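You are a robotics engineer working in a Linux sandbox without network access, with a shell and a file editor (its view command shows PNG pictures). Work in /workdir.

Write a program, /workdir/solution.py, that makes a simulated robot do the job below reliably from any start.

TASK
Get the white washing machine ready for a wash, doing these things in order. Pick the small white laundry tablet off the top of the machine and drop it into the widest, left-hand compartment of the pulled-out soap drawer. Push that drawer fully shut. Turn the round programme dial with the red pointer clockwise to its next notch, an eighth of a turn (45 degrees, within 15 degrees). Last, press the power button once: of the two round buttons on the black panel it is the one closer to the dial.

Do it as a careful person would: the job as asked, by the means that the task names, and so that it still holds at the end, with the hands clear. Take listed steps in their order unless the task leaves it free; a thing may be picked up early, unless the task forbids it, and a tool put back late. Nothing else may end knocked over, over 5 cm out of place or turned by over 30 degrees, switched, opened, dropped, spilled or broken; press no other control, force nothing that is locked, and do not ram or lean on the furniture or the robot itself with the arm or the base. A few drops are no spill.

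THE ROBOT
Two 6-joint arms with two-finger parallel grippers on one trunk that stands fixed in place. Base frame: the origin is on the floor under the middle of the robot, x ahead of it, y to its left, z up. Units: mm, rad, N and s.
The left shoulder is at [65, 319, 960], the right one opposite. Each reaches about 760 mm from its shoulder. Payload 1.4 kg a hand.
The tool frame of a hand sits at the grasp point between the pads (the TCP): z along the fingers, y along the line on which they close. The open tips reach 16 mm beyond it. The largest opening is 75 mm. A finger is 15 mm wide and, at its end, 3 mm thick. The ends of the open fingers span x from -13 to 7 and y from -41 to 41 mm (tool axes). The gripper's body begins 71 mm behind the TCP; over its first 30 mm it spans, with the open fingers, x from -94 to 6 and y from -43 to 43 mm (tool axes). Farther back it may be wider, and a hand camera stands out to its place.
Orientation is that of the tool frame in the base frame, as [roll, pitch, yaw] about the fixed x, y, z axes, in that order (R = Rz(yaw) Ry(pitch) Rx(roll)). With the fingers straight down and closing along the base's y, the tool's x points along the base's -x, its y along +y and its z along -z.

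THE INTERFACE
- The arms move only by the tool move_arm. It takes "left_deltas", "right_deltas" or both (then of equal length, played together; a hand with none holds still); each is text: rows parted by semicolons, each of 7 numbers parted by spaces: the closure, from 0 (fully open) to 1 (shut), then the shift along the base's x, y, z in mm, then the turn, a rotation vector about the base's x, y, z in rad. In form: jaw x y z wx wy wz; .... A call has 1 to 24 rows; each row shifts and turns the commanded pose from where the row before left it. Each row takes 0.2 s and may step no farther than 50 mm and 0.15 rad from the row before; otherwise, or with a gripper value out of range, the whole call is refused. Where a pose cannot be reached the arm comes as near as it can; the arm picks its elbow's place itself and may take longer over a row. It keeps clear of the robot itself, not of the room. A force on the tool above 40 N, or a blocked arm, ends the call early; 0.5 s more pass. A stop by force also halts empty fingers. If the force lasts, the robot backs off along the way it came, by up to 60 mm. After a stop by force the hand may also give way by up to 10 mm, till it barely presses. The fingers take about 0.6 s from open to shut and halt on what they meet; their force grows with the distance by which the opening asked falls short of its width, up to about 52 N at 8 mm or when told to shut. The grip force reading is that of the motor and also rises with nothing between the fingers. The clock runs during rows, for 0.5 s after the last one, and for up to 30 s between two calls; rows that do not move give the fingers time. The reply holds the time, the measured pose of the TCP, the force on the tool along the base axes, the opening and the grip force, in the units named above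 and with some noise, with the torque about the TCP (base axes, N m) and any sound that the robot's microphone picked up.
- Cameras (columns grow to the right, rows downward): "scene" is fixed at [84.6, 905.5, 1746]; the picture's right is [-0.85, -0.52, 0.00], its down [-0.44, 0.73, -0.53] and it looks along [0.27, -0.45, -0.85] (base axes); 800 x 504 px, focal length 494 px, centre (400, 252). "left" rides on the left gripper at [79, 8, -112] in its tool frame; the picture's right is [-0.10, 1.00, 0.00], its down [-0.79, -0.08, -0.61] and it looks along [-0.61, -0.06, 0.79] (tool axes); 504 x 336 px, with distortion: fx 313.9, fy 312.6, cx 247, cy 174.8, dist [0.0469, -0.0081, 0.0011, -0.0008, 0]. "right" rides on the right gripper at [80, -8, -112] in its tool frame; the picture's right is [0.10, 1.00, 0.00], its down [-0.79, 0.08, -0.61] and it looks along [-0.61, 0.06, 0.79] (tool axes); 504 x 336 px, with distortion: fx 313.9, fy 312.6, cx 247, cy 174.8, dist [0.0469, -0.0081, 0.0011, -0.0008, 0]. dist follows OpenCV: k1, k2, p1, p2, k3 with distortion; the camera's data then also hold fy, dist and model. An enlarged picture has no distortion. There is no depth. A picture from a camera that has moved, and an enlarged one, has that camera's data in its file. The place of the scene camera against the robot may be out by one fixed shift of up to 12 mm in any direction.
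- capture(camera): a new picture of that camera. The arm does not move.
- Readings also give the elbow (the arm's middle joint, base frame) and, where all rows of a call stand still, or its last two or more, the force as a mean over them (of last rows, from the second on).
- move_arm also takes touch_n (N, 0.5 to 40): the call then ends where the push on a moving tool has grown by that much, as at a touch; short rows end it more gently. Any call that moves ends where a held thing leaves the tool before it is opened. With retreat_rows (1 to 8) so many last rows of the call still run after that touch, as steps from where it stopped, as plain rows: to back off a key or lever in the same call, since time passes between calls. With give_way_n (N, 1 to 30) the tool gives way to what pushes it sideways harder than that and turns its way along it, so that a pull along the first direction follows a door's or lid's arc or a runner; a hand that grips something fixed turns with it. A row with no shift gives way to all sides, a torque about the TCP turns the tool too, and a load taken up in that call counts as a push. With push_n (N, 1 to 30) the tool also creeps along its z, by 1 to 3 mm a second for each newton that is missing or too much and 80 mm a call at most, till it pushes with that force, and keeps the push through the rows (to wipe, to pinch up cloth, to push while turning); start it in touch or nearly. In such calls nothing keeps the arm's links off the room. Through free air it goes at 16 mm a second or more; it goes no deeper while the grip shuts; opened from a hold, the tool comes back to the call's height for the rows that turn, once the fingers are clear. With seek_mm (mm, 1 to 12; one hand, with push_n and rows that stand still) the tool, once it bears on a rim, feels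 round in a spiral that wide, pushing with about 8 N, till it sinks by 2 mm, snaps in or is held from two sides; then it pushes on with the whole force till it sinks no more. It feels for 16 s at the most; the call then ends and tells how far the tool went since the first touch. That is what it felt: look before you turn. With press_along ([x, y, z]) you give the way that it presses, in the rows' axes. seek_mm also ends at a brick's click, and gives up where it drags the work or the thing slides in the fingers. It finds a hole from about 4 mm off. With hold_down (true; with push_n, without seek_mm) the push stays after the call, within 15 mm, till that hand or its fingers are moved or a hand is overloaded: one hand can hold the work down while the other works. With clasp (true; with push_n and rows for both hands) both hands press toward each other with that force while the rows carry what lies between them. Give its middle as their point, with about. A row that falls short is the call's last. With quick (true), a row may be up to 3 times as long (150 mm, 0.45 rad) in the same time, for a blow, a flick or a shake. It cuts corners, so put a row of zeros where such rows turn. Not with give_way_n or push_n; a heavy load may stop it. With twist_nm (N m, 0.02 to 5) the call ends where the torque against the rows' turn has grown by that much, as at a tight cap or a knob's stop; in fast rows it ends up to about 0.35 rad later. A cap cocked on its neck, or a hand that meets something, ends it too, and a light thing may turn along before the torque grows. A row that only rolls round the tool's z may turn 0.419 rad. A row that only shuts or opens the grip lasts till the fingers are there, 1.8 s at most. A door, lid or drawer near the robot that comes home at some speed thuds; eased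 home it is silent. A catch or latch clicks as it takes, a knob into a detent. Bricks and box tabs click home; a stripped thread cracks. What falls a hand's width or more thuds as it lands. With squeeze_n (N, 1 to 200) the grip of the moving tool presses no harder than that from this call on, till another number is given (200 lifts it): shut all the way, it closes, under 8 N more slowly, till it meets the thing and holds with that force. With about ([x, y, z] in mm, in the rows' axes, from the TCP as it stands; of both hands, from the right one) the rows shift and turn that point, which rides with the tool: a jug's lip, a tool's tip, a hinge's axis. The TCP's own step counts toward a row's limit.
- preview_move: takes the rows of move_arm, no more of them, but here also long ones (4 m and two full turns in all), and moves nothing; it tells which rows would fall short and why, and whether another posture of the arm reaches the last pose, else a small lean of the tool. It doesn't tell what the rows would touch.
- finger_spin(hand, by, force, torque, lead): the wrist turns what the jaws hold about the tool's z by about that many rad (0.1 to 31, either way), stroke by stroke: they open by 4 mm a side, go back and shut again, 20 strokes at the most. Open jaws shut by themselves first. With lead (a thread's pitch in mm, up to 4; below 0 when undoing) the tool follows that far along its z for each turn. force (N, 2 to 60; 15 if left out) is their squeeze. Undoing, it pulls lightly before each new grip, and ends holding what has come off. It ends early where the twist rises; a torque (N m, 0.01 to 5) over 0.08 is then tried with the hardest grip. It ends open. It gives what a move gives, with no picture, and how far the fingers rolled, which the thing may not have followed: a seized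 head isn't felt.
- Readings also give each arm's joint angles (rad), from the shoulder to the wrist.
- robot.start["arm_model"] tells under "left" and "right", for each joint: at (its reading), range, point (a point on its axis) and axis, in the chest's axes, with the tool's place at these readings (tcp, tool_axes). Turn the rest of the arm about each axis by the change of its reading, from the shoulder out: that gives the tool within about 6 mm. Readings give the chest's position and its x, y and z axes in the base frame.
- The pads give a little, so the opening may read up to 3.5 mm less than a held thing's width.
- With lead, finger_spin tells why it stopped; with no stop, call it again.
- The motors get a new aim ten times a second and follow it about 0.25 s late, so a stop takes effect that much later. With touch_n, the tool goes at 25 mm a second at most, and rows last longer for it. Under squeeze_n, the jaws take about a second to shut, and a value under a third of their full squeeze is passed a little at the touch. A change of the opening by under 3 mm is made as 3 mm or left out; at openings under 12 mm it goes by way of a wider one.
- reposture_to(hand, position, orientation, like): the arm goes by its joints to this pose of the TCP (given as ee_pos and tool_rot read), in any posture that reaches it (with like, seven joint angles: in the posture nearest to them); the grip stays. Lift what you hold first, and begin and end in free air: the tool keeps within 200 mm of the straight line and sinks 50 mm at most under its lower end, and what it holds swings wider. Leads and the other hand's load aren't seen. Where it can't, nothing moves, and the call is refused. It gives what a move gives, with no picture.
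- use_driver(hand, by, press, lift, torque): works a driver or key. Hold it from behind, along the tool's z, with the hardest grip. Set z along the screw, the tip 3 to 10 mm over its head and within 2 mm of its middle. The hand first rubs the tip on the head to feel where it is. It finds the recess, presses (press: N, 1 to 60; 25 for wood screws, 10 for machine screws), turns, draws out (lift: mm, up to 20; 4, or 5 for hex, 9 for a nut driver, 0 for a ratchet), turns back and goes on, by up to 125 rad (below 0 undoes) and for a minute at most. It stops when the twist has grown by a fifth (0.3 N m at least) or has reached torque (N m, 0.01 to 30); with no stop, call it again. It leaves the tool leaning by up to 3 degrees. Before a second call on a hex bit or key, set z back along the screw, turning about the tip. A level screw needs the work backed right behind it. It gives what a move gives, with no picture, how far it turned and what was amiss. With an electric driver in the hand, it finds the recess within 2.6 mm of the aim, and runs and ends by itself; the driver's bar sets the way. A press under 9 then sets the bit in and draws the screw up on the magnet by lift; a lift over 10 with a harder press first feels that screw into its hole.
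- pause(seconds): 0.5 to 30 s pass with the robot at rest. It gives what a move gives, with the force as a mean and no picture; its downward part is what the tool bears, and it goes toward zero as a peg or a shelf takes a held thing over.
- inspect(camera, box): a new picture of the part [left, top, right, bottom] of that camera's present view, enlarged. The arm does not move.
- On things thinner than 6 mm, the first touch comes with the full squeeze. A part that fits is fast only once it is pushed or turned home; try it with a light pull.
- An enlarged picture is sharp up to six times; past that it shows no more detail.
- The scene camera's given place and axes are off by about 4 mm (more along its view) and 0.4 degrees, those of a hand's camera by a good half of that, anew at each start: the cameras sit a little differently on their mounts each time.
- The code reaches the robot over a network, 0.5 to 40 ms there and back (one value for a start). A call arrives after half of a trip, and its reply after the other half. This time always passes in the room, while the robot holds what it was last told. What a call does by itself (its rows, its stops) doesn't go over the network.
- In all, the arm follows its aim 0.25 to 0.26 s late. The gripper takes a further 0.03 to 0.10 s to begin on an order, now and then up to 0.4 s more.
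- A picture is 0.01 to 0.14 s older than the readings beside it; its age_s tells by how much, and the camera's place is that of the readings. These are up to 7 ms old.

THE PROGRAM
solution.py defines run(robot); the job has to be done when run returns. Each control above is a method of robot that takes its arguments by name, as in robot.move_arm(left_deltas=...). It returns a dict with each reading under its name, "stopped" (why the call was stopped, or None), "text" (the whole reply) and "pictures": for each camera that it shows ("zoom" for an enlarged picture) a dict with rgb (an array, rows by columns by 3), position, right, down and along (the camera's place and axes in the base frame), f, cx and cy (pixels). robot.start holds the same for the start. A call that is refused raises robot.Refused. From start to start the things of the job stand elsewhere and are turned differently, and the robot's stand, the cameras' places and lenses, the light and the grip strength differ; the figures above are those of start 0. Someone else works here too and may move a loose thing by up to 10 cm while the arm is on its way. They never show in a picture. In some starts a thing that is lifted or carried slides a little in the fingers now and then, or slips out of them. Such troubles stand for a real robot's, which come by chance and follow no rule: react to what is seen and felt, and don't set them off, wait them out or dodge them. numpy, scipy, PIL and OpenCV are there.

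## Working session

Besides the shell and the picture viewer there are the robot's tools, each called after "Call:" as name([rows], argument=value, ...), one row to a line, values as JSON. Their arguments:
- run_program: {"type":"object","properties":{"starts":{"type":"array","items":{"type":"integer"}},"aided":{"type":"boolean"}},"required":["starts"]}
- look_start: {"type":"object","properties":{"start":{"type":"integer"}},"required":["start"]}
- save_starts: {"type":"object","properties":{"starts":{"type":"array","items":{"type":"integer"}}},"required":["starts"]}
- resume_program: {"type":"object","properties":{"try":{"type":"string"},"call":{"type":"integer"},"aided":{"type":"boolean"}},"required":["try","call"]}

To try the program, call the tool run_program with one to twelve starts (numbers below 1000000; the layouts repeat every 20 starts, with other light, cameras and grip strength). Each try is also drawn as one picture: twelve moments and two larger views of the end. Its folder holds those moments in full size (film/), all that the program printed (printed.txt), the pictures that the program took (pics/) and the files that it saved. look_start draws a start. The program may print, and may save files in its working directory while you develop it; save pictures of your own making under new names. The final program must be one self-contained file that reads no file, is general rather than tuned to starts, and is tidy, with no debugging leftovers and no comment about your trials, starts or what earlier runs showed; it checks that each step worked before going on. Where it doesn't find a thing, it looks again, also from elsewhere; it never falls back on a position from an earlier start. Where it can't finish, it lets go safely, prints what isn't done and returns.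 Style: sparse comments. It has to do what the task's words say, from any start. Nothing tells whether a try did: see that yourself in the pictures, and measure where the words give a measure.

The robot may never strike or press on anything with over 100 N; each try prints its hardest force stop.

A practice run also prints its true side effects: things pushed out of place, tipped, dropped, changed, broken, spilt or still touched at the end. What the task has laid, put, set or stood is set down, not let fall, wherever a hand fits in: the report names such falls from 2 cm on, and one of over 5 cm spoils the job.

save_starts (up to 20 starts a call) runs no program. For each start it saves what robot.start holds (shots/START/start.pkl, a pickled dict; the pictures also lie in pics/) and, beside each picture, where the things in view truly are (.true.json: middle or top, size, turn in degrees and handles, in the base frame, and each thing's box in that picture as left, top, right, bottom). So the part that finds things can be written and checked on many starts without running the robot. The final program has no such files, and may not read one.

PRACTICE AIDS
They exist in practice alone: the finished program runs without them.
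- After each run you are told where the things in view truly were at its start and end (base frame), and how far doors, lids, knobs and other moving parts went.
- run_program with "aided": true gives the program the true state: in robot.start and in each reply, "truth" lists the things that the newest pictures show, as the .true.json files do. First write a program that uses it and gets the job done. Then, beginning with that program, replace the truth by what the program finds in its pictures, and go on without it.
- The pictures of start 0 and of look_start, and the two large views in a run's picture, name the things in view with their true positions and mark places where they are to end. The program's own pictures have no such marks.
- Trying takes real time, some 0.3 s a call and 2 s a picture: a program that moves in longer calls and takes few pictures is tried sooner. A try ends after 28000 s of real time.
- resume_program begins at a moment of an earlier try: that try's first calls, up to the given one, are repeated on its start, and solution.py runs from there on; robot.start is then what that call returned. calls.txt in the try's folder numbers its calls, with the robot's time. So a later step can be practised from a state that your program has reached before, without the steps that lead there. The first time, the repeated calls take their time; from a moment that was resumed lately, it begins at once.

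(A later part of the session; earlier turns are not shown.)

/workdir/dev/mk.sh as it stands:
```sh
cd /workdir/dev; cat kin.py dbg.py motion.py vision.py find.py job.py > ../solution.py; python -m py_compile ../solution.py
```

```bash
cd /workdir/dev; cat vision.py find.py
```

```text
class View:
    """A picture with its camera, placed in the frame that `frame` maps into the base frame."""

    def __init__(self, picture, frame=np.eye(4)):
        self.rgb = np.ascontiguousarray(picture["rgb"])
        axes = np.array([picture["right"], picture["down"], picture["along"]], float).T
        self.camera = inverse(frame) @ pose(Rotation.from_matrix(axes).as_matrix(), picture["position"])
        self.f = np.array([picture["f"], picture.get("fy", picture["f"])], float)
        self.centre = np.array([picture["cx"], picture["cy"]]) - 0.5
        self.dist = picture.get("dist")
        self.size = np.array(self.rgb.shape[1::-1])
        self.light = np.log(self.rgb.astype(np.float32).mean(2) + 25)
        self.free = np.ones(self.rgb.shape[:2], np.uint8)

    def pixels(self, v):
        """Pixels of points given in the camera's axes."""
        xy = v[..., :2] / np.maximum(v[..., 2:], 1.0)
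        if self.dist is not None:
            r2 = np.minimum((xy ** 2).sum(-1, keepdims=True), 2.0)
            xy = xy * (1 + self.dist[0] * r2 + self.dist[1] * r2 * r2)
        return xy * self.f + self.centre

    def project(self, pts):
        return self.pixels(apply(inverse(self.camera), pts))

    def sample(self, image, uv):
        return ndimage.map_coordinates(image, [uv[..., 1], uv[..., 0]], order=1, mode="nearest")

    def shows(self, uv, border=3):
        inside = ((uv > border) & (uv < self.size - 1 - border)).all(-1)
        ij = np.clip(uv, 0, self.size - 1).astype(int)
        return inside & (self.free[ij[..., 1], ij[..., 0]] > 0)

    def hide_fingers(self, tool, width):
        """Mask the gripper; tool is the hand's pose in the view's frame."""
        mask = np.zeros_like(self.free)
        tip = [(5, 0, 17), (5, 2, 17), (-13, 0, 16), (4, 6, -5), (4, 0, -55), (-48, 0, -34), (-60, 0, -60)]
        root = [(4, 6, -5), (4, 0, -5), (2, 25, -45), (2, 26, -61), (-30, 26, -75), (-60, 0, -75), (4, 0, -60)]
        parts = [np.array(p) * (1, s, 1) + (0, s * width / 2, 0) for p in (tip, root) for s in (-1, 1)]
        parts.append([(x, y, z) for x, z in ((2, -56), (7, -90), (-60, -90)) for y in (-50, 50)])
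        for part in parts:
            cv2.fillConvexPoly(mask, cv2.convexHull(self.project(apply(tool, part)).astype(np.int32)), 1)
        reach = 2 * int(self.f[0] / 40) + 1
        self.free = 1 - cv2.dilate(mask, cv2.getStructuringElement(cv2.MORPH_ELLIPSE, (reach, reach)))


def line(a, b, kind=0, step=8.0):
    """Samples of an edge: place, direction, kind. Kind 0 is any step in brightness, 1 is brighter on the left
    (as seen going from a to b), 2 is a thin bright ridge."""
    a, b = np.array(a, float), np.array(b, float)
    length = np.linalg.norm(b - a)
    n = max(int(length / step), 2)
    return np.array([[*(a + (b - a) * (i + 0.5) / n), *((b - a) / length), kind] for i in range(n)])


def ring(centre, radius, kind=0, n=20):
    """Samples of a circle on the machine's front; kind 1 is brighter inside."""
    a = np.arange(n) * 2 * np.pi / n
    out = np.c_[0 * a, -np.cos(a), np.sin(a)]
    return np.c_[centre + radius * out, 0 * a, np.sin(a), np.cos(a), np.full(n, kind)]


def placed(T, edges):
    return np.c_[apply(T, edges[:, :3]), edges[:, 3:6] @ T[:3, :3].T, edges[:, 6]]


def unhidden(pts, eye, boxes):
    """Which points are not hidden from the eye by these boxes."""
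    lo, hi = np.array(boxes, float).transpose(1, 0, 2)
    d = (eye - pts)[:, None] + 1e-6
    a, b = (lo - pts[:, None]) / d, (hi - pts[:, None]) / d
    enter, leave = np.minimum(a, b).max(2), np.maximum(a, b).min(2)
    return ~((enter < leave) & (leave > 0) & (enter < 1)).any(1)


def moved(x, pivot):
    """The motion by x[:3] mm and x[3:] degrees about a pivot."""
    R = turn(np.radians(x[3:]))
    return pose(R, pivot - R @ pivot + x[:3])


class Matcher:
    """Finds the small motion of a model that lays its edges onto those of a view."""
    BINS = 16

    def __init__(self, view, faint=0.012):
        self.view, self.faint = view, faint
        light = cv2.GaussianBlur(view.light, (0, 0), 1.0)
        self.smooth = light
        gx, gy = cv2.Sobel(light, cv2.CV_32F, 1, 0) / 8, cv2.Sobel(light, cv2.CV_32F, 0, 1) / 8
        size = np.hypot(gx, gy) + 1e-9
        rows, cols = np.indices(size.shape, np.float32)
        beside = [cv2.remap(size, cols + s * gx / size, rows + s * gy / size, cv2.INTER_LINEAR) for s in (-1, 1)]
        self.strength = size ** 2 / (size ** 2 + faint ** 2) * (size >= np.maximum(*beside)) * view.free
        self.angle = np.arctan2(gy, gx)
        self.maps = {}

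    def near(self, blur):
        """Per edge direction, how near each pixel is to such an edge: first with the sign of the step, then without."""
        if blur not in self.maps:
            shrink = max(int(blur / 1.5), 1)
            k = np.arange(-int(2.5 * blur / shrink), int(2.5 * blur / shrink) + 1)
            bell = np.exp(-0.5 * (k * shrink / blur) ** 2).astype(np.float32)
            maps = []
            for b in range(self.BINS):
                off = (self.angle - b * 2 * np.pi / self.BINS + np.pi) % (2 * np.pi) - np.pi
                m = (self.strength * np.exp(-0.5 * (off / 0.25) ** 2)).astype(np.float32)
                m = cv2.resize(m, None, fx=1 / shrink, fy=1 / shrink, interpolation=cv2.INTER_AREA) * shrink
                maps.append(cv2.sepFilter2D(m, -1, bell, bell) / bell.sum())
            maps = np.array(maps)
            maps = np.minimum(np.concatenate([maps, maps + np.roll(maps, self.BINS // 2, 0)]), 1.0)
            self.maps[blur] = maps - 0.5 * np.tile(maps[:self.BINS].mean(0), (2 * self.BINS, 1, 1)), shrink
        return self.maps[blur]

    def normals(self, edges):
        uv = self.view.project(edges[:, :3])
        t = self.view.project(edges[:, :3] + 0.5 * edges[:, 3:6]) - uv
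        t /= np.linalg.norm(t, axis=1, keepdims=True) + 1e-9
        return uv, np.c_[t[:, 1], -t[:, 0]]

    def scores(self, edges, motions, pivot, blur):
        """Mean match of the edges under each motion."""
        maps, shrink = self.near(blur)
        n = self.normals(edges)[1]
        bins = np.round(np.arctan2(n[:, 1], n[:, 0]) / (2 * np.pi) * self.BINS).astype(int) % self.BINS
        bins += self.BINS * (edges[:, 6] != 1)
        R = Rotation.from_rotvec(np.radians(motions[:, 3:])).as_matrix()
        C = inverse(self.view.camera)
        v = (edges[:, :3] - pivot) @ (C[:3, :3] @ R).transpose(0, 2, 1) + apply(C, pivot + motions[:, :3])[:, None]
        uv = self.view.pixels(v.astype(np.float32))
        ij = np.clip((uv + 0.5) / shrink, 0, np.array(maps.shape[:0:-1]) - 1).astype(int)
        return np.where(self.view.shows(uv, 0), maps[bins, ij[..., 1], ij[..., 0]], 0.25).mean(1)

    def search(self, edges, pivot, sigma, blurs, seed):
        """A likely motion, found by drawing many and narrowing down on the best."""
        rng = np.random.default_rng(seed)
        edges = edges[::len(edges) // 120 + 1]
        x = rng.normal(0, 1, (2000, 6))
        for i, blur in enumerate(blurs):
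            for _ in range(4):
                worth = self.scores(edges, x * sigma, pivot, blur) - 0.003 * (x ** 2).sum(1)
                best = x[np.argsort(-worth)[:40]]
                steps = best[rng.integers(40, size=400)] - best[rng.integers(40, size=400)]
                steps = steps * rng.uniform(0, 0.8, (400, 1)) + rng.normal(0, 0.12 * 0.6 ** i, (400, 6))
                x = np.vstack([best, np.tile(best, (10, 1)) + steps])
        return best[0] * sigma

    def offsets(self, edges, reach):
        """For each sample: its pixel, the way along its normal to the picture's edge, and that edge's worth."""
        uv, n = self.normals(edges)
        s = np.arange(-reach - 2, reach + 2.01, 0.5)
        t = np.c_[-n[:, 1], n[:, 0]]
        across = np.mean([self.view.sample(self.smooth, (uv + k * t)[:, None] + s[:, None] * n[:, None])
                          for k in (-1.5, 0, 1.5)], 0)
        slope = (across[:, 5:-3] - across[:, 3:-5])
        ridge = (across[:, 4:-4] - np.maximum(across[:, :-8], across[:, 8:]))
        kind = edges[:, 6:7]
        response = np.where(kind == 0, abs(slope), np.where(kind == 1, slope, ridge)).clip(0)
        s = s[4:-4]
        peak = response == ndimage.maximum_filter1d(response, 5, axis=1)
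        peak[:, [0, -1]] = False
        worth = peak * response / (response + self.faint) * np.exp(-0.5 * (s / reach) ** 2)
        j, i = np.clip(worth.argmax(1), 1, len(s) - 2), np.arange(len(uv))
        a, b, c = response[i, j - 1], response[i, j], response[i, j + 1]
        way = s[j] + 0.25 * np.clip((c - a) / np.maximum(2 * b - a - c, 1e-6), -2, 2)
        return uv, way, (worth.max(1) > 0) * b ** 2 / (b ** 2 + self.faint ** 2) * self.view.shows(uv)

    def slopes(self, edges, pivot, x):
        """Pixels that each sample moves along its normal for each part of the motion."""
        uv, n = self.normals(placed(moved(x, pivot), edges))
        return np.array([((self.view.project(apply(moved(x + d * 0.05, pivot), edges[:, :3])) - uv) * n).sum(1) / 0.05
                         for d in np.eye(6)]).T

    def refine(self, edges, pivot, sigma, x, slop):
        """Returns the motion, the share of the edges in view that it matches, and how many those are."""
        for reach in (5, 4, 3, 3):
            _, way, worth = self.offsets(placed(moved(x, pivot), edges), reach * slop)
            J, dx = self.slopes(edges, pivot, x), np.zeros(6)
            for _ in range(5):
                w = worth / (1 + ((way - J @ dx) / (0.35 * reach * slop)) ** 2) ** 2 / (2.5 * slop) ** 2
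                dx = np.linalg.solve(J.T @ (J * w[:, None]) + np.diag(1 / sigma ** 2), J.T @ (w * way) - x / sigma ** 2)
            x = x + dx
        count, shown = self.matched(placed(moved(x, pivot), edges), slop)
        return x, count / max(shown, 1), count

    def matched(self, edges, slop):
        """How many samples lie on an edge of the picture, and how many are in view."""
        uv, way, worth = self.offsets(edges, 3 * slop)
        return (worth * np.exp(-0.5 * (way / (1.3 * slop)) ** 2)).sum(), self.view.shows(uv).sum()

    def fit(self, edges, pivot, sigma, blurs=(14, 8, 5, 3), slop=1.5, tries=6):
        """The best of several searches, tried again along the directions that the view fixes least."""
        def merit(found):
            x, share, count = found
            return count * (1 - 0.5 / max(share, 0.01)) / len(edges) - 0.003 * ((x / sigma) ** 2).sum()

        sigma = np.array(sigma, float)
        starts = [np.zeros(6)] + [self.search(edges, pivot, sigma, blurs[seed % 2:], seed) for seed in range(tries)]
        best = max((self.refine(edges, pivot, sigma, x, slop) for x in starts), key=merit)
        J = self.slopes(edges, pivot, best[0]) * sigma
        loose = np.linalg.eigh(J.T @ J)[1].T[:2] * sigma
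        starts = [best[0] + k * d for d in loose for k in (-2, -1.3, -0.6, 0.6, 1.3, 2)]
        return max([best] + [self.refine(edges, pivot, sigma, x, slop) for x in starts], key=merit)


def machine_edges():
    edges = [line((-1, -295, 847), (-1, 285, 847), 0, 12), line((1, 90, 829), (1, 280, 829), 0, 10),
             line((10, 294, 847), (490, 294, 847), 0, 15), line((10, -305, 847), (490, -305, 847), 0, 15),
             line((502, -295, 847), (502, 285, 847), 0, 20),
             line((-1, -280, 820.5), (-1, 60, 820.5), 0, 12), line((-1, -100, 727), (-1, 60, 727), 0, 10),
             line((-1, 73.5, 735), (-1, 73.5, 812)),
             line((-1.5, -106.3, 732), (-1.5, -106.3, 810), 1, 4), line((-1.5, -109, 814.6), (-1.5, -262, 814.6), 1, 7),
             line((-1.5, -255, 727.3), (-1.5, -109, 727.3), 1, 7), line((-1.5, -279.6, 808), (-1.5, -279.6, 785), 1, 5),
             ring(DIAL, 20.3), ring(DIAL + (2, 0, 0), 24), ring(BUTTON, 8.6, 1, 24), ring(BUTTON - (0, 105, 0), 8.6, 1, 12)]
    return np.vstack(edges)


def drawer_edges(out):
    edges = [line((-1.6, 85, 821), (-1.6, 283, 821), 0, 10), line((18.7, 85, 821), (18.7, 283, 821), 0, 10),
             line((-1.6, 85, 733), (-1.6, 283, 733), 0, 15), line((-27.5, 130, 767), (-27.5, 240, 767), 0, 10)]
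    edges += [line((0.4, y, 738), (0.4, y, 815)) for y in (79.3, 289.2)]
    edges += [line((-23, y, 767), (-4, y, 767), 0, 6) for y in (125, 245.3)]
    edges += [line((32, y, 814), (198, y, 814), 2) for y in (96, 138, 182, 266.7)]
    edges = np.vstack(edges) - (out, 0, 0, 0, 0, 0, 0)
    return edges[edges[:, 0] < 0.5]


def in_sight(edges, view, out, border=25):
    """The edges that the machine and its drawer do not hide, in the picture or just outside it."""
    slid = [((4, 82, 736), (16, 286, 818)), ((20, 95.5, 738), (190, 96.5, 810)), ((20, 266, 738), (190, 267, 810)),
            ((-25, 128, 755), (0, 242, 763))]
    boxes = [((4, -301, 0), (497, 290, 844)), ((-19, -16, 760), (0, 16, 792))]
    boxes += [(np.subtract(lo, (out, 0, 0)), np.subtract(hi, (out, 0, 0))) for lo, hi in slid]
    uv, depth = view.project(edges[:, :3]), apply(inverse(view.camera), edges[:, :3])[:, 2]
    near = ((uv > -border) & (uv < view.size + border)).all(1) & (depth > 40)
    keep = np.flatnonzero(near & unhidden(edges[:, :3], view.camera[:3, 3], boxes))
    return edges[keep[np.sort(np.unique(uv[keep] // (view.f[0] / 130), axis=0, return_index=True)[1])]]


def machine_guesses(view, count=10, cell=6.0):
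    """Poses at which the level edges of the top and the drawer show in the picture, seen as from above."""
    xs, ys = np.meshgrid(np.arange(-800, 1900, cell / 2), np.arange(-1700, 1800, cell / 2))
    model = np.vstack([machine_edges(), drawer_edges(DRAWER_OUT)])
    model = model[(model[:, 2] > 813) & (model[:, 5] == 0) & (model[:, 6] != 1)][::2]
    layers = []
    for z in (817.0, 847.0):
        flat, uv = copy.copy(view), view.project(np.dstack([xs, ys, 0 * xs + z]))
        flat.light, flat.free = view.sample(view.light, uv), view.shows(uv)
        layers.append(Matcher(flat).near(3)[0][Matcher.BINS:])
    pad, fits = int(600 / cell), []
    rows, cols = np.array(layers[0].shape[1:]) - 2 * pad
    headings = np.radians(np.arange(-100, 101, 2.0))
    for heading in headings:
        edges = placed(pose(turn([0, 0, heading])), model)
        bins = np.round(np.arctan2(edges[:, 3], -edges[:, 4]) / (2 * np.pi) * Matcher.BINS).astype(int)
        at = np.round(edges[:, :2] / cell).astype(int) + pad
        fits.append(sum(layers[int(z > 840)][b, i:i + rows, j:j + cols] for (j, i), z, b in zip(at, edges[:, 2], bins)))
    fits = np.array(fits)
    peaks = np.argwhere(fits == ndimage.maximum_filter(fits, 5))
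    peaks = peaks[np.argsort(-fits[tuple(peaks.T)])[:count]]
    return [pose(turn([0, 0, headings[h]]), (xs[0, 2 * (j + pad)], ys[2 * (i + pad), 0], 0)) for h, i, j in peaks]


def find_machine(picture):
    """The machine's pose in the base frame and the share of its edges matched."""
    view = View(picture)
    matcher, eye, best = Matcher(view), view.camera, (None, 0.0, 0.0)
    pivot = np.array([0, 150, 830.0])
    for machine in machine_guesses(view):
        for sigma in ((10, 10, 7, 0.3, 0.3, 2), (5, 5, 7, 0.3, 0.3, 1)):
            view.camera = inverse(machine) @ eye
            edges = in_sight(np.vstack([machine_edges(), drawer_edges(DRAWER_OUT)]), view, DRAWER_OUT)
            if len(edges) < 50:
                break
            x, share, count = matcher.fit(edges, pivot, sigma, (6, 3), 1.2)
            machine = machine @ moved(x * (1, 1, 0, 0, 0, 1), pivot)
            if share < 0.4:
                break
        else:
            best = max(best, (machine, share, count), key=lambda b: b[2])
        if best[1] > 0.7 and best[2] > 200:
            break
    return best[:2]


def tablet_edges(place, eye, round_by=2.5):
    """Outline and top edges of the tablet lying at a pose (its foot's middle), as seen from the eye."""
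    half, middle = np.array(TABLET) / 2 - round_by, UP * TABLET[2] / 2
    look, edges = apply(inverse(place), eye) - middle, []
    for along in range(3):
        d, u, v = np.roll(np.eye(3), -along, 0)
        for a, b in ((u, v), (-u, v), (u, -v), (-u, -v)):
            spine = (a + b) * half
            facing = [(look - spine) @ n > round_by for n in (a, b)]
            if facing[0] != facing[1]:
                out = np.cross(d, look - spine)
                out, step = out * np.sign(out @ (b if facing[0] else a)), 2.5
            elif facing[0] and along < 2:
                out, step = a + b, 5.0
            else:
                continue
            spine = middle + spine + round_by * out / np.linalg.norm(out)
            step *= (0.7 if along == 2 else 1) * np.linalg.norm(look) / np.linalg.norm(np.cross(d, look))
            edges.append(line(spine - d * half, spine + d * half, 0, step))
    return placed(place, np.vstack(edges))


def find_tablet(view, lo, hi, floor=TOP, step=2.5):
    """The best place for the tablet between two corners (x, y) on a level surface, and the share of its edges matched."""
    matcher, eye = Matcher(view, 0.008), view.camera[:3, 3]
    xs, ys = np.meshgrid(np.arange(lo[0], hi[0], step), np.arange(lo[1], hi[1], step))
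    spots = np.c_[xs.ravel(), ys.ravel(), np.full(xs.size, floor)]
    uv = view.project(spots + 8 * UP)
    busy = cv2.dilate(matcher.strength, np.ones((3, 3)))
    scale = view.f[0] / np.linalg.norm(spots.mean(0) - eye)
    busy = cv2.blur(busy, (int(45 * scale) + 1,) * 2)
    spots = spots[view.shows(uv) & (view.sample(busy, uv) > 0.02)]
    if not len(spots):
        return None, 0.0
    middle, found = spots.mean(0), []
    shifts = np.c_[spots - middle, np.zeros((len(spots), 3))]
    for yaw in np.radians(np.arange(0, 180, 10)):
        edges = tablet_edges(pose(turn([0, 0, yaw]), middle), eye)[::2]
        worth = matcher.scores(edges, shifts, middle, max(round(1.2 * scale), 2))
        found += [(worth[i], yaw, spots[i]) for i in np.argsort(-worth)[:3]]
    best = None, 0.0
    for _, yaw, spot in sorted(found, key=lambda f: -f[0])[:16]:
        place = pose(turn([0, 0, yaw]), spot)
        edges = tablet_edges(place, eye)
        x, _, count = matcher.refine(edges, spot, np.array([4, 4, 0.01, 0.01, 0.01, 8]), np.zeros(6), max(0.8 * scale, 1))
        best = max(best, (moved(x, spot) @ place, count / len(edges)), key=lambda b: b[1])
    return best


def fit_tablet(view, tablet, sigma=(7, 7, 2.5, 0.5, 0.5, 3)):
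    """The tablet's pose near a guess and the share of its edges matched; the share is None if it is out of sight."""
    matcher, eye = Matcher(view, 0.008), view.camera[:3, 3]
    edges = tablet_edges(tablet, eye)
    if view.shows(view.project(edges[:, :3])).mean() < 0.6:
        return tablet, None
    x, share, count = matcher.fit(edges, tablet[:3, 3], sigma, (6, 3), 1.3)
    tablet = pose(turn([0, 0, np.radians(x[5])]) @ tablet[:3, :3], tablet[:3, 3] + x[:3])
    inside = view.project(apply(tablet, [(x, y, z) for x in (-9, 0, 9) for y in (-6, 6) for z in (6, 10)]))
    colour = np.array([np.median(view.sample(view.rgb[..., i].astype(float), inside)) for i in range(3)])
    white = colour.min() > max(0.68 * colour.max(), 0.17 * np.percentile(view.rgb, 90))
    print('  colour', colour, np.percentile(view.rgb, 90), white) #dbg
    return tablet, white * min(share, count / (0.8 * len(edges)))


def search_tablet(view, lo, hi, floor=TOP, least=0.68):
    tablet = find_tablet(view, lo, hi, floor)[0]
    if tablet is not None:
        tablet, share = fit_tablet(view, tablet, (4, 4, 1.5, 0.5, 0.5, 6))
        print('  search', share and round(share, 2), angles(tablet)[:4]) #dbg
        shot('search', view, tablet_edges(tablet, view.camera[:3, 3]), tablet=tablet) #dbg
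        if share and share > least:
            return tablet
    return None


def drawer_gap(view, most):
    """How far the drawer stands out, from the edges of its front."""
    matcher, counts = Matcher(view), {}
    for out in np.arange(-2, most, 1.0):
        edges = in_sight(drawer_edges(0) - (out, 0, 0, 0, 0, 0, 0), view, out, 0)
        count, shown = matcher.matched(edges, 1.1)
        counts[out] = count - 0.25 * shown
    return max(counts, key=counts.get)


def pointer_angle(view):
    """Degrees clockwise from the top to the dial's red pointer; None if it does not show."""
    a, r = np.meshgrid(np.radians(np.arange(360)), np.arange(11, 22.5))
    uv = view.project(DIAL + np.dstack([0 * a - 1, -r * np.sin(a), r * np.cos(a)]))
    logs = np.log(view.rgb.astype(np.float32) + 20)
    red = (view.sample(logs[..., 0] - logs[..., 1:].mean(2), uv) * view.shows(uv)).mean(0)
    red = ndimage.gaussian_filter1d(red - np.maximum(np.roll(red, 18), np.roll(red, -18)), 2, mode="wrap")
    print('  pointer', red.argmax(), round(red.max(), 2), round(np.sort(red)[-40], 2)) #dbg
    return int(red.argmax()) if red.max() > 0.1 else None


def power_on(view):
    """Whether the green lamp beside the power button glows; None if it is out of sight."""
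    y, z = np.meshgrid(*[np.arange(-7, 7.1, 0.5)] * 2)
    uv = view.project(LAMP + np.dstack([0 * y, y, z]))
    if view.shows(uv).mean() < 0.9:
        return None
    red, green, blue = (view.sample(cv2.GaussianBlur(view.rgb[..., i].astype(np.float32), (0, 0), 0.7), uv) for i in range(3))
    tint = green - (red + blue) / 2
    print('  lamp', round(green.max() - np.median(green)), round(np.percentile(tint, 92) - np.percentile(tint, 15))) #dbg
    return bool(green.max() - np.median(green) > 70 and np.percentile(tint, 92) - np.percentile(tint, 15) > 9)
```

```bash
cd /workdir/dev; sh mk.sh; cat t9.py off.py looks.py lib.py; ls ../runs
```

```text
from off import *
import lib
rng=np.random.default_rng(int(sys.argv[2])); 
def f(c,P): return '   --none--   ' if P is None else '%3.0f(%3.0f,%2.0f,%3.0f)'%(c,*angles(P[-1])[3:5],angles(P[-1])[2 if P[-1][2,3]>830 or P[-1][1,3]>190 else 5])
for st in eval(sys.argv[1]):
    j=mkjob(st); room=j.room; t=truth(st)['laundry tablet']
    tab=inverse(room.machine)@pose(turn([0,0,np.radians(t['yaw'])]),np.array(t['centre'])-8*UP)
    if int(sys.argv[2]):
        for a in room.arms: a.offset=rng.normal(0,6,3); a.twist=turn(np.radians(rng.normal(0,2.5,3)))
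    def both(ch,*a):
        ch=list(ch); r=[j.best(x,ch,*a) for x in room.arms]; k=int(r[1][0]<r[0][0]); return room.arms[k],r[k]
    a,g=both(grasps(tab),68,12,False); o=[f'{st:2d} {a.side[0]} ({tab[0,3]:3.0f},{tab[1,3]:3.0f}) grasp',f(*g)]
    if g[1]: o+=['gate',f(*j.best(a,gates(shifted(g[1][1],17*UP)),30,8,False))]
    o+=['drop',f(*j.best(a,drops(),38,8,True)),'peek',f(*j.best(a,stations(np.array((-80,LANE,741)),(-80,0,150),10),75,35,True))]
    c,P=j.best(a,pushes((-218,-192)),0,15,False); o+=['push',f(c,P)]
    if P:
        T=P[0]; worst=0
        for x in np.linspace(-218,-12,15)[1:]:
            room.out=min(room.out,-x-2); c,P=j.best(a,pushes([x],T),0,15,False); worst=max(worst,c)
            if not P: break
            T=P[0]
        o+=['y%.0f w%.0f'%(apply(T,TIP)[1],worst),f(c,P)]
    room.out=0
    o+=['gap',f(*j.best(a,stations(np.array((0,110,820)),(-75,0,60),30),75,35,True))]
    a,g=both(holds(45),75,10,False); o+=['dial',a.side[0],f(*g)]
    a,g=both(presses(),75,10,False); o+=['btn',a.side[0],f(*g)]
    print(' '.join(o).replace('( ','(').replace(', ',',').replace('  ',' '),flush=True)
from lib import *
class Fake:
    def __init__(s,st): s.start=load(st)
def mkjob(st,M=None):
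    j=Job(Fake(st)); j.room=Room(true_machine(st) if M is None else M)
    for s in ('left','right'): Arm(j.robot,s,j.room)
    return j
def setarm(a,l): a.read=l['read']; a.q=l['q']; a.correct(l['tool'])
import sys,glob,cv2
from mont import montage
d=sorted(glob.glob(f'/workdir/runs/{sys.argv[1]}'))[-1]; fs=sorted(glob.glob(d+'/look*.jpg'))
if len(sys.argv)>2: fs=[fs[i] for i in eval(sys.argv[2]) if i<len(fs)]
cols=int(sys.argv[3]) if len(sys.argv)>3 else 4
montage([cv2.imread(f)[...,::-1][:504] for f in fs],cols,1600//max(cols,3),'/tmp/a.png')
from common import *
for f in ('motion','vision','find','job'): exec(open(f'/workdir/dev/{f}.py').read())
def mkview(d):
    v=View.__new__(View); v.__dict__.update(d); return v
def angles(T):
    z=T[:3,2]; y=T[:3,1]
    return np.r_[T[:3,3], np.degrees([np.arctan2(-y[0],y[1]), np.arccos(np.clip(-z[2],-1,1)), np.arcsin(y[2])])]
def over(v,edges,s=1.5,box=None):
    im=cv2.resize(bright(v.rgb,.8),None,fx=s,fy=s,interpolation=cv2.INTER_CUBIC)
    if edges is not None:
        for u in v.project(edges[:,:3]):
            if abs(u).max()<3000: cv2.circle(im,(int((u[0]+.5)*s),int((u[1]+.5)*s)),1,(0,255,0),-1)
    if box is not None:
        c=(v.project(box[0])*s).astype(int); r=int(box[1]*s); im=np.pad(im,((r,r),(r,r),(0,0)))[c[1]:c[1]+2*r,c[0]:c[0]+2*r]
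    return im[::-1,::-1] if v.size[0]<600 else im
002_start8
003_start20
003_start22
003_start26
003_start30
003_start34
003_start36
004_start15
005_start19
005_start3
005_start4
008_start8
009_start8
010_start8
011_start8
012_start0
012_start2
012_start4
012_start6
013_start10
013_start2
013_start3
014_start3
015_start3
```

Call:
run_program(starts=[0,1,2,3], aided=true)

```text
start 0: the program ran to its end; ended at 133 s after 115 calls; force stops 1, the hardest at 40 N; side effects: none; picture: runs/016_start0/film.png
truly, at the start (base frame, mm): laundry tablet middle [296.0, 851.0, 858.0], turned 60.0 degrees; washing machine soap drawer inside top [214.0, 687.0, 741.0], turned -45.0 degrees; washing machine soap drawer middle [229.0, 640.0, 770.0], slid to 190.0 (shut 0.0, open 200.0); washing machine program dial middle [426.0, 582.0, 776.0], turned to 0.0 degrees (shut 0.0, open 315.0); washing machine power button middle [541.0, 478.0, 760.0], slid to -0.0 (shut 0.0, open 2.0)
truly, at the end (base frame, mm): laundry tablet middle [372.0, 849.0, 749.0], turned 45.0 degrees; washing machine soap drawer middle [363.0, 774.0, 770.0], slid to 0.0 (shut 0.0, open 200.0); washing machine program dial middle [426.0, 582.0, 776.0], turned to 45.5 degrees (shut 0.0, open 315.0); washing machine power button middle [541.0, 478.0, 760.0], slid to -0.0 (shut 0.0, open 2.0)
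truly, parts that move: washing machine soap drawer slides from 0 (shut) to 200 (open) mm: 190 at the start, -0 to 190 on the way, 0 at the end; washing machine program dial turns from 0 (shut) to 315 (open) degrees: 0 at the start, 0 to 45.5 on the way, 45.5 at the end; washing machine power button slides from 0 (shut) to 2 (open) mm: -0 at the start, -0 to 1.4 on the way, -0 at the end; washing machine door turns from 0 (shut) to 130 (open) degrees: 0 at the start, 0 to 0 on the way, 0 at the end; washing machine start button slides from 0 (shut) to 2 (open) mm: -0 at the start, -0 to -0 on the way, -0 at the end
  look 3 0.48 17 by [0.1 1.6 0.7] [-0.  -0.5  0.3] at [ 68.4 277.1 901.7  16.2  34.4  -0.2] NOT FOUND
  look 5 0.63 23 by [-0.1  4.1  1.2] [ 0.4  0.4 -0.2] at [ 83.3 278.  869.1  15.8  33.6   0.5] NOT FOUND
Done: tablet in the drawer, drawer shut, dial turned one notch, power button pressed.

start 1: the program ran to its end; ended at 155 s after 140 calls; force stops 1, the hardest at 40 N; side effects: none; picture: runs/016_start1/film.png
truly, at the start (base frame, mm): laundry tablet middle [746.0, 380.0, 858.0], turned -43.0 degrees; washing machine soap drawer inside top [637.0, 334.0, 741.0], turned -90.0 degrees; washing machine soap drawer middle [614.0, 291.0, 770.0], slid to 190.0 (shut 0.0, open 200.0); washing machine program dial middle [713.0, 110.0, 776.0], turned to 0.0 degrees (shut 0.0, open 315.0); kettle switch middle [722.0, -501.0, 837.0], turned to -0.0 degrees (shut 0.0, open 14.0); electric kettle middle [787.0, -490.0, 931.0], turned -170.0 degrees
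truly, at the end (base frame, mm): washing machine soap drawer middle [804.0, 291.0, 770.0], slid to 0.0 (shut 0.0, open 200.0); washing machine program dial middle [713.0, 110.0, 776.0], turned to 45.4 degrees (shut 0.0, open 315.0); washing machine power button middle [721.0, -45.0, 760.0], slid to -0.0 (shut 0.0, open 2.0); washing machine start button middle [721.0, -150.0, 760.0], slid to -0.0 (shut 0.0, open 2.0); kettle switch middle [722.0, -501.0, 837.0], turned to -0.0 degrees (shut 0.0, open 14.0); electric kettle middle [787.0, -490.0, 931.0], turned -170.0 degrees
truly, parts that move: washing machine soap drawer slides from 0 (shut) to 200 (open) mm: 190 at the start, -0 to 190 on the way, 0 at the end; washing machine program dial turns from 0 (shut) to 315 (open) degrees: 0 at the start, 0 to 45.4 on the way, 45.4 at the end; kettle switch turns from 0 (shut) to 14 (open) degrees: -0 at the start, -0 to -0 on the way, -0 at the end; washing machine door turns from 0 (shut) to 130 (open) degrees: 0 at the start, 0 to 0 on the way, 0 at the end; washing machine power button slides from 0 (shut) to 2 (open) mm: -0 at the start, -0 to 1.2 on the way, -0 at the end; washing machine start button slides from 0 (shut) to 2 (open) mm: -0 at the start, -0 to -0 on the way, -0 at the end
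Done: tablet in the drawer, drawer shut, dial turned one notch, power button pressed.

start 2: the program ran to its end; ended at 138 s after 123 calls; force stops 0; side effects: none; picture: runs/016_start2/film.png
truly, at the start (base frame, mm): laundry tablet middle [683.0, -308.0, 858.0], turned -42.0 degrees; washing machine soap drawer inside top [652.0, -178.0, 741.0], turned -135.0 degrees; washing machine soap drawer middle [604.0, -193.0, 770.0], slid to 190.0 (shut 0.0, open 200.0); washing machine program dial middle [546.0, -391.0, 776.0], turned to 0.0 degrees (shut 0.0, open 315.0); washing machine power button middle [443.0, -506.0, 760.0], slid to -0.0 (shut 0.0, open 2.0); fridge freezer door middle [322.0, 418.0, 1238.0], turned to 0.0 degrees (shut 0.0, open 112.0); washing machine start button middle [368.0, -580.0, 760.0], slid to -0.0 (shut 0.0, open 2.0)
truly, at the end (base frame, mm): laundry tablet middle [785.0, -313.0, 749.0], turned -40.0 degrees; washing machine soap drawer inside top [786.0, -313.0, 741.0], turned -135.0 degrees; washing machine soap drawer middle [739.0, -328.0, 770.0], slid to 0.0 (shut 0.0, open 200.0); washing machine program dial middle [546.0, -391.0, 776.0], turned to 44.4 degrees (shut 0.0, open 315.0); washing machine power button middle [443.0, -506.0, 760.0], slid to -0.0 (shut 0.0, open 2.0); fridge freezer door middle [322.0, 418.0, 1238.0], turned to 0.0 degrees (shut 0.0, open 112.0); kettle switch middle [121.0, -830.0, 837.0], turned to -0.0 degrees (shut 0.0, open 14.0); washing machine start button middle [368.0, -580.0, 760.0], slid to -0.0 (shut 0.0, open 2.0); electric kettle middle [175.0, -868.0, 931.0], turned 145.0 degrees
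truly, parts that move: washing machine soap drawer slides from 0 (shut) to 200 (open) mm: 190 at the start, -0 to 190 on the way, 0 at the end; washing machine program dial turns from 0 (shut) to 315 (open) degrees: 0 at the start, 0 to 44.4 on the way, 44.4 at the end; washing machine power button slides from 0 (shut) to 2 (open) mm: -0 at the start, -0 to 1.7 on the way, -0 at the end; fridge freezer door turns from 0 (shut) to 112 (open) degrees: 0 at the start, 0 to 0 on the way, 0 at the end; washing machine start button slides from 0 (shut) to 2 (open) mm: -0 at the start, -0 to -0 on the way, -0 at the end; washing machine door turns from 0 (shut) to 130 (open) degrees: 0 at the start, 0 to 0 on the way, 0 at the end; kettle switch turns from 0 (shut) to 14 (open) degrees: -0 at the start, -0 to -0 on the way, -0 at the end
Done: tablet in the drawer, drawer shut, dial turned one notch, power button pressed.

start 3: the program ran to its end; ended at 140 s after 119 calls; force stops 1, the hardest at 40 N; side effects: none; picture: runs/016_start3/film.png
truly, at the start (base frame, mm): laundry tablet middle [337.0, 770.0, 858.0], turned -54.0 degrees; washing machine soap drawer inside top [214.0, 616.0, 741.0], turned -45.0 degrees; washing machine soap drawer middle [229.0, 569.0, 770.0], slid to 190.0 (shut 0.0, open 200.0); washing machine program dial middle [426.0, 511.0, 776.0], turned to 0.0 degrees (shut 0.0, open 315.0); washing machine power button middle [541.0, 407.0, 760.0], slid to -0.0 (shut 0.0, open 2.0)
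truly, at the end (base frame, mm): washing machine soap drawer middle [363.0, 703.0, 770.0], slid to 0.0 (shut 0.0, open 200.0); washing machine program dial middle [426.0, 511.0, 776.0], turned to 45.4 degrees (shut 0.0, open 315.0); washing machine power button middle [541.0, 407.0, 760.0], slid to -0.0 (shut 0.0, open 2.0)
truly, parts that move: washing machine soap drawer slides from 0 (shut) to 200 (open) mm: 190 at the start, 0 to 190 on the way, 0 at the end; washing machine program dial turns from 0 (shut) to 315 (open) degrees: 0 at the start, 0 to 45.4 on the way, 45.4 at the end; washing machine power button slides from 0 (shut) to 2 (open) mm: -0 at the start, -0 to 1.3 on the way, -0 at the end; washer water lever turns from 0 (shut) to 90 (open) degrees: 0 at the start, 0 to 0 on the way, 0 at the end; washing machine door turns from 0 (shut) to 130 (open) degrees: 0 at the start, 0 to 0 on the way, 0 at the end; washing machine start button slides from 0 (shut) to 2 (open) mm: -0 at the start, -0 to -0 on the way, -0 at the end
  look 3 0.68 16 by [-0.2  0.6 -0.3] [-0.2  0.5  0.1] at [ 91.6 247.7 899.7  -8.   30.6  -0.3] NOT FOUND
  look 5 0.78 17 by [-0.1 -0.4 -0.5] [-0.1  0.5  0.1] at [104.7 246.1 869.2  -7.9  30.7  -0.1] NOT FOUND
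Done: tablet in the drawer, drawer shut, dial turned one notch, power button pressed.
```

```bash
cd /workdir/runs; cat 016_start0/trace.txt; echo ------; cat 016_start2/trace.txt
```

```text
== find the machine
machine 0.88 [427.4 595.7   0.   44.9]
== put the tablet into the drawer
  colour [133.4 133.5 132.6] 176.0 True
  search 0.9 [ 85.6 281.5 849.9  15. ]
 use left [25. inf]
  look 1 0.84 92 by [  1.7  -5.6 -10.3] [-2.8  1.7  0.3] at [-78.4 275.8 893.3   0.4  28.2  -3. ] 
  colour [130.3 128.5 129.9] 191.0 True
  track 0.77 [ 86.2 281.5 849.5  14.4]
 plan 5 [ 79.5 279.6 868.6  16.   34.    0. ]
  look 3 0.48 17 by [0.1 1.6 0.7] [-0.  -0.5  0.3] at [ 68.4 277.1 901.7  16.2  34.4  -0.2] NOT FOUND
  colour [147.  145.8 147.8] 207.0 True
  track 0.81 [ 90.  275.3 851.   14.4]
 plan 5 [ 83.3 273.4 868.6  16.   34.    0. ]
  look 5 0.63 23 by [-0.1  4.1  1.2] [ 0.4  0.4 -0.2] at [ 83.3 278.  869.1  15.8  33.6   0.5] NOT FOUND
  colour [109.9 107.7 109.5] 202.0 True
  track 0.89 [ 89.6 276.3 850.5  14.8]
 plan 5 [ 82.9 274.4 868.6  16.   34.    0. ]
 width 24.1
 plan 13 [-55. 224. 788.  -0.  30.   0.]
 plan 6 [ 25.  224.  881.5  15.   35.    0. ]
  look 8 0.74 71 by [-0.7  2.2  0.3] [-0.1 -0.2  0.1] at [-54.9 226.9 879.7   0.4  30.4  -0.1] 
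 release 24.1 [-55.1 224.2 788.5  -0.1  30.1   0. ]
  look 9 0.79 147 by [-0.1 -0.3  2.2] [-0.2 -0.2 -0.8] at [-160.6  222.7  893.7   -1.    10.2   -0.1] 
  colour [97.2 93.5 93.6] 202.0 True
  search 0.86 [-51.5 226.9 740.9  -0.5]
== shut the drawer
 push from [-234.2  255.   798.1   -0.    65.     0. ]
 push to [-28.5 255.  795.3  -0.   75.    0. ] [ 0.  -1.   0.2] [-5.7 -0.9  3.4] None
   call 58 says ['heard: click', 'stopped in row 1 (left hand): the force on the tool passed its limit at 40 N (the readings are from after the stop); the commanded pose is now the measured one'] stopped in row 1 (left hand): the force on the tool passed its limit at 40 N (the readings are from after the stop); the commanded pose is now the measured one
  press 15.0 True stopped in row 1 (left hand): the force on the tool passed its limit at 40 N (the readings are from after the stop); the commanded pose is now the measured one [10.1  0.3  0.1] [-0.4  0.4  0.6]
  look 11 0.77 98 by [0.1 3.6 0.7] [1.  1.6 1. ] at [-74.4 113.3 882.2   0.8  28.7   1. ] 
 drawer True 0 2.0
== turn the dial
 use left [28. inf]
  look 12 0.85 186 by [2.9 3.5 1.1] [ 2.5 -0.3  0.2] at [-114.8  -37.6  811.5   10.3   61.     2.3] 
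  pointer 0 0.56 -0.0
 plan 28 [-21.   -3.3 779.3  -0.   69.3  45. ]
  look 13 0.88 141 by [-0.8 -0.9 -1.1] [-1.2  0.1 -0.2] at [-61.6  -2.5 779.6  -0.6  60.   -1.3] 
  look 14 0.86 94 by [-0.4 -1.1 -0.8] [-0.3  0.   0. ] at [-21.3  -1.2 779.    0.   59.8  -0.3] 
 dial width 50.3 [-21.8  -1.  779.2  -0.6  59.8   0.1]
   call 77 says ['heard: click'] None
 turned 0.20828016377234349 45.92576591495241 [-5.7  0.3  4.4] [0.03, -0.34, 0.14]
  look 15 0.85 188 by [1.1 3.8 1.2] [ 1.6 -0.   0.6] at [-117.4  -35.2  810.8   10.7   60.3    1.6] 
  pointer 45 0.66 0.01
== press the power button
 use left [ 8. inf]
  look 16 0.89 175 by [2.6 2.7 1.6] [ 0.   0.6 -1. ] at [-128.2 -121.3  810.3   -1.    63.9    0.1] 
  lamp 12 2
 plan 9 [ -21.2 -155.   758.3   -0.    75.     0. ]
  look 17 0.87 94 by [ 0.5 -4.1 -0.3] [ 0.1 -0.2 -0.5] at [ -49.6 -157.6  759.3   -0.5   75.1    0.5] 
  look 18 0.88 84 by [ 0.9  1.6 -0.4] [0.1 0.  0.1] at [ -36.2 -154.3  758.6    0.3   75.    -0. ] 
   call 95 says ['heard: click'] None
  press 14.0 True None [11.9  0.  -0.9] [-4.4  1.8  3.2]
  look 20 0.9 177 by [-0.7  3.2  1.2] [-0.1  0.3  0.2] at [-129.1 -121.8  813.1    0.    64.9    0.1] 
  lamp 216 14
== draw the hand back
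Done: tablet in the drawer, drawer shut, dial turned one notch, power button pressed.
------
== find the machine
machine 0.78 [ 546.5 -391.1    0.   -44.9]
== put the tablet into the drawer
  colour [202.8 196.1 193.3] 200.0 True
  search 0.77 [ 25.5 155.6 850.    1.7]
 use right [inf 29.]
  look 1 0.8 145 by [-12.8   1.4   2.7] [ 6.7 -0.4 -4.5] at [-95.2 157.8 907.8  -4.2  35.4   6.4] 
  colour [124.2 112.9 108.5] 196.0 True
  track 0.93 [ 26.7 155.1 849.4   2.1]
 plan 11 [ 18.6 154.5 866.3   4.   52.    0. ]
  look 3 0.79 64 by [-0.2  0.1  0.7] [ 0.4 -0.9  0.1] at [  2.8 152.6 898.4   3.9  52.9   0.1] 
  colour [123.9 113.8 111.7] 215.0 True
  track 0.93 [ 28.8 155.3 848.1   2.8]
 plan 14 [ 20.5 154.7 865.8   4.   55.    0. ]
  look 5 0.65 54 by [ 0.3  1.  -1.8] [ 0.1 -0.4 -0.1] at [ 20.5 155.7 863.2   4.   55.5   0.2] 
  colour [63.4 56.4 53.7] 199.0 True
  track 0.94 [ 31.4 155.8 846.8   2.7]
 plan 12 [ 23.1 155.2 865.8   4.   55.    0. ]
 width 24.0
 plan 46 [-95. 224. 804.   5.  60.   0.]
 plan 23 [ 25.  224.  882.2  15.   70.    0. ]
  look 8 0.75 92 by [ 1.  -2.5 -3.9] [-0.8  1.3 -0.7] at [-92.1 222.  878.    4.4  58.8  -0.4] 
 release 24.0 [-94.8 224.2 805.2   5.1  60.1   0.1]
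  look 9 0.81 132 by [-7.1  3.9 -1. ] [ 0.1 -0.5  0.5] at [-166.9  213.1  890.9   10.6   40.6    0.2] 
  colour [113.3 103.4  96.3] 190.0 True
  search 0.69 [-55.6 199.3 741.1  -2.2]
== shut the drawer
 push from [-234.5  185.   795.3   -0.    75.     0. ]
 push to [-28.5 185.  795.3  -0.   75.    0. ] [-0.2  0.2  0.2] [ -7.7 -10.8   2.1] None
   call 67 says ['heard: click'] None
  press 20.0 True None [8.8 0.7 1.9] [-12.5  -8.    3.5]
  look 11 0.78 106 by [ 6.7 -1.7 -0.6] [ 0.4 -0.2  0.8] at [-70.8 107.6 881.4   0.6  30.1   0.2] 
 drawer True 1.1955044781235244 3.0
== turn the dial
 use right [inf  6.]
  look 12 0.82 173 by [ 0.7 -0.4  4.2] [ 1.  -0.3 -1.7] at [-118.3  -19.1  815.2   -1.6   65.2    1. ] 
  pointer 359 0.44 0.0
 plan 7 [-22.   -0.5 776.8  -0.   81.4  30. ]
  look 13 0.77 103 by [-1.3 -1.7  2.3] [ 0.1 -0.4 -0.6] at [-64.   -1.7 778.7  -0.5  81.1 -15. ] 
  look 14 0.77 82 by [-0.3 -1.   1. ] [ 0.2 -0.1  0.1] at [-21.7  -1.1 779.5   0.   80.6 -14.7] 
 dial width 50.8 [-22.3   1.6 776.7   0.5  80.  -15. ]
   call 87 says ['heard: click'] None
 turned -0.19834366996094843 45.54186833771572 [ 5.2  5.2 -0.1] [0.11, 0.39, -0.54]
  look 15 0.82 179 by [ 1.9  2.5 -1. ] [-0.2  0.9  0.9] at [-118.7  -18.6  811.3    0.6   64.2    0. ] 
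  pointer 46 0.63 0.01
== press the power button
 use right [inf 15.]
  look 16 0.86 192 by [1.3 0.5 3.6] [-0.4 -0.1  0.6] at [-129.4 -124.1  816.1    0.9   60.4   -0.4] 
  lamp 4 1
 plan 15 [ -21.2 -155.   761.3   -0.    65.     0. ]
  look 17 0.89 99 by [ 1.  -3.7  0.7] [-0.4 -0.5 -0.5] at [ -49.9 -157.5  762.1   -0.3   65.5   -0.4] 
  look 18 0.9 96 by [-0.4  1.6 -0. ] [-0.1 -0.3  0.1] at [ -37.8 -153.3  762.3   -0.2   65.8   -0. ] 
   call 103 says ['heard: click'] None
  press 8.0 True None [ 6.2 -0.1 -0.8] [-4.5 -1.4  2.1]
  look 20 0.87 190 by [ 0.7  0.8 -0.3] [0.6 0.8 0.2] at [-126.  -124.8  811.8    0.1   59.7    0.9] 
  lamp 212 15
== draw the hand back
Done: tablet in the drawer, drawer shut, dial turned one notch, power button pressed.
```

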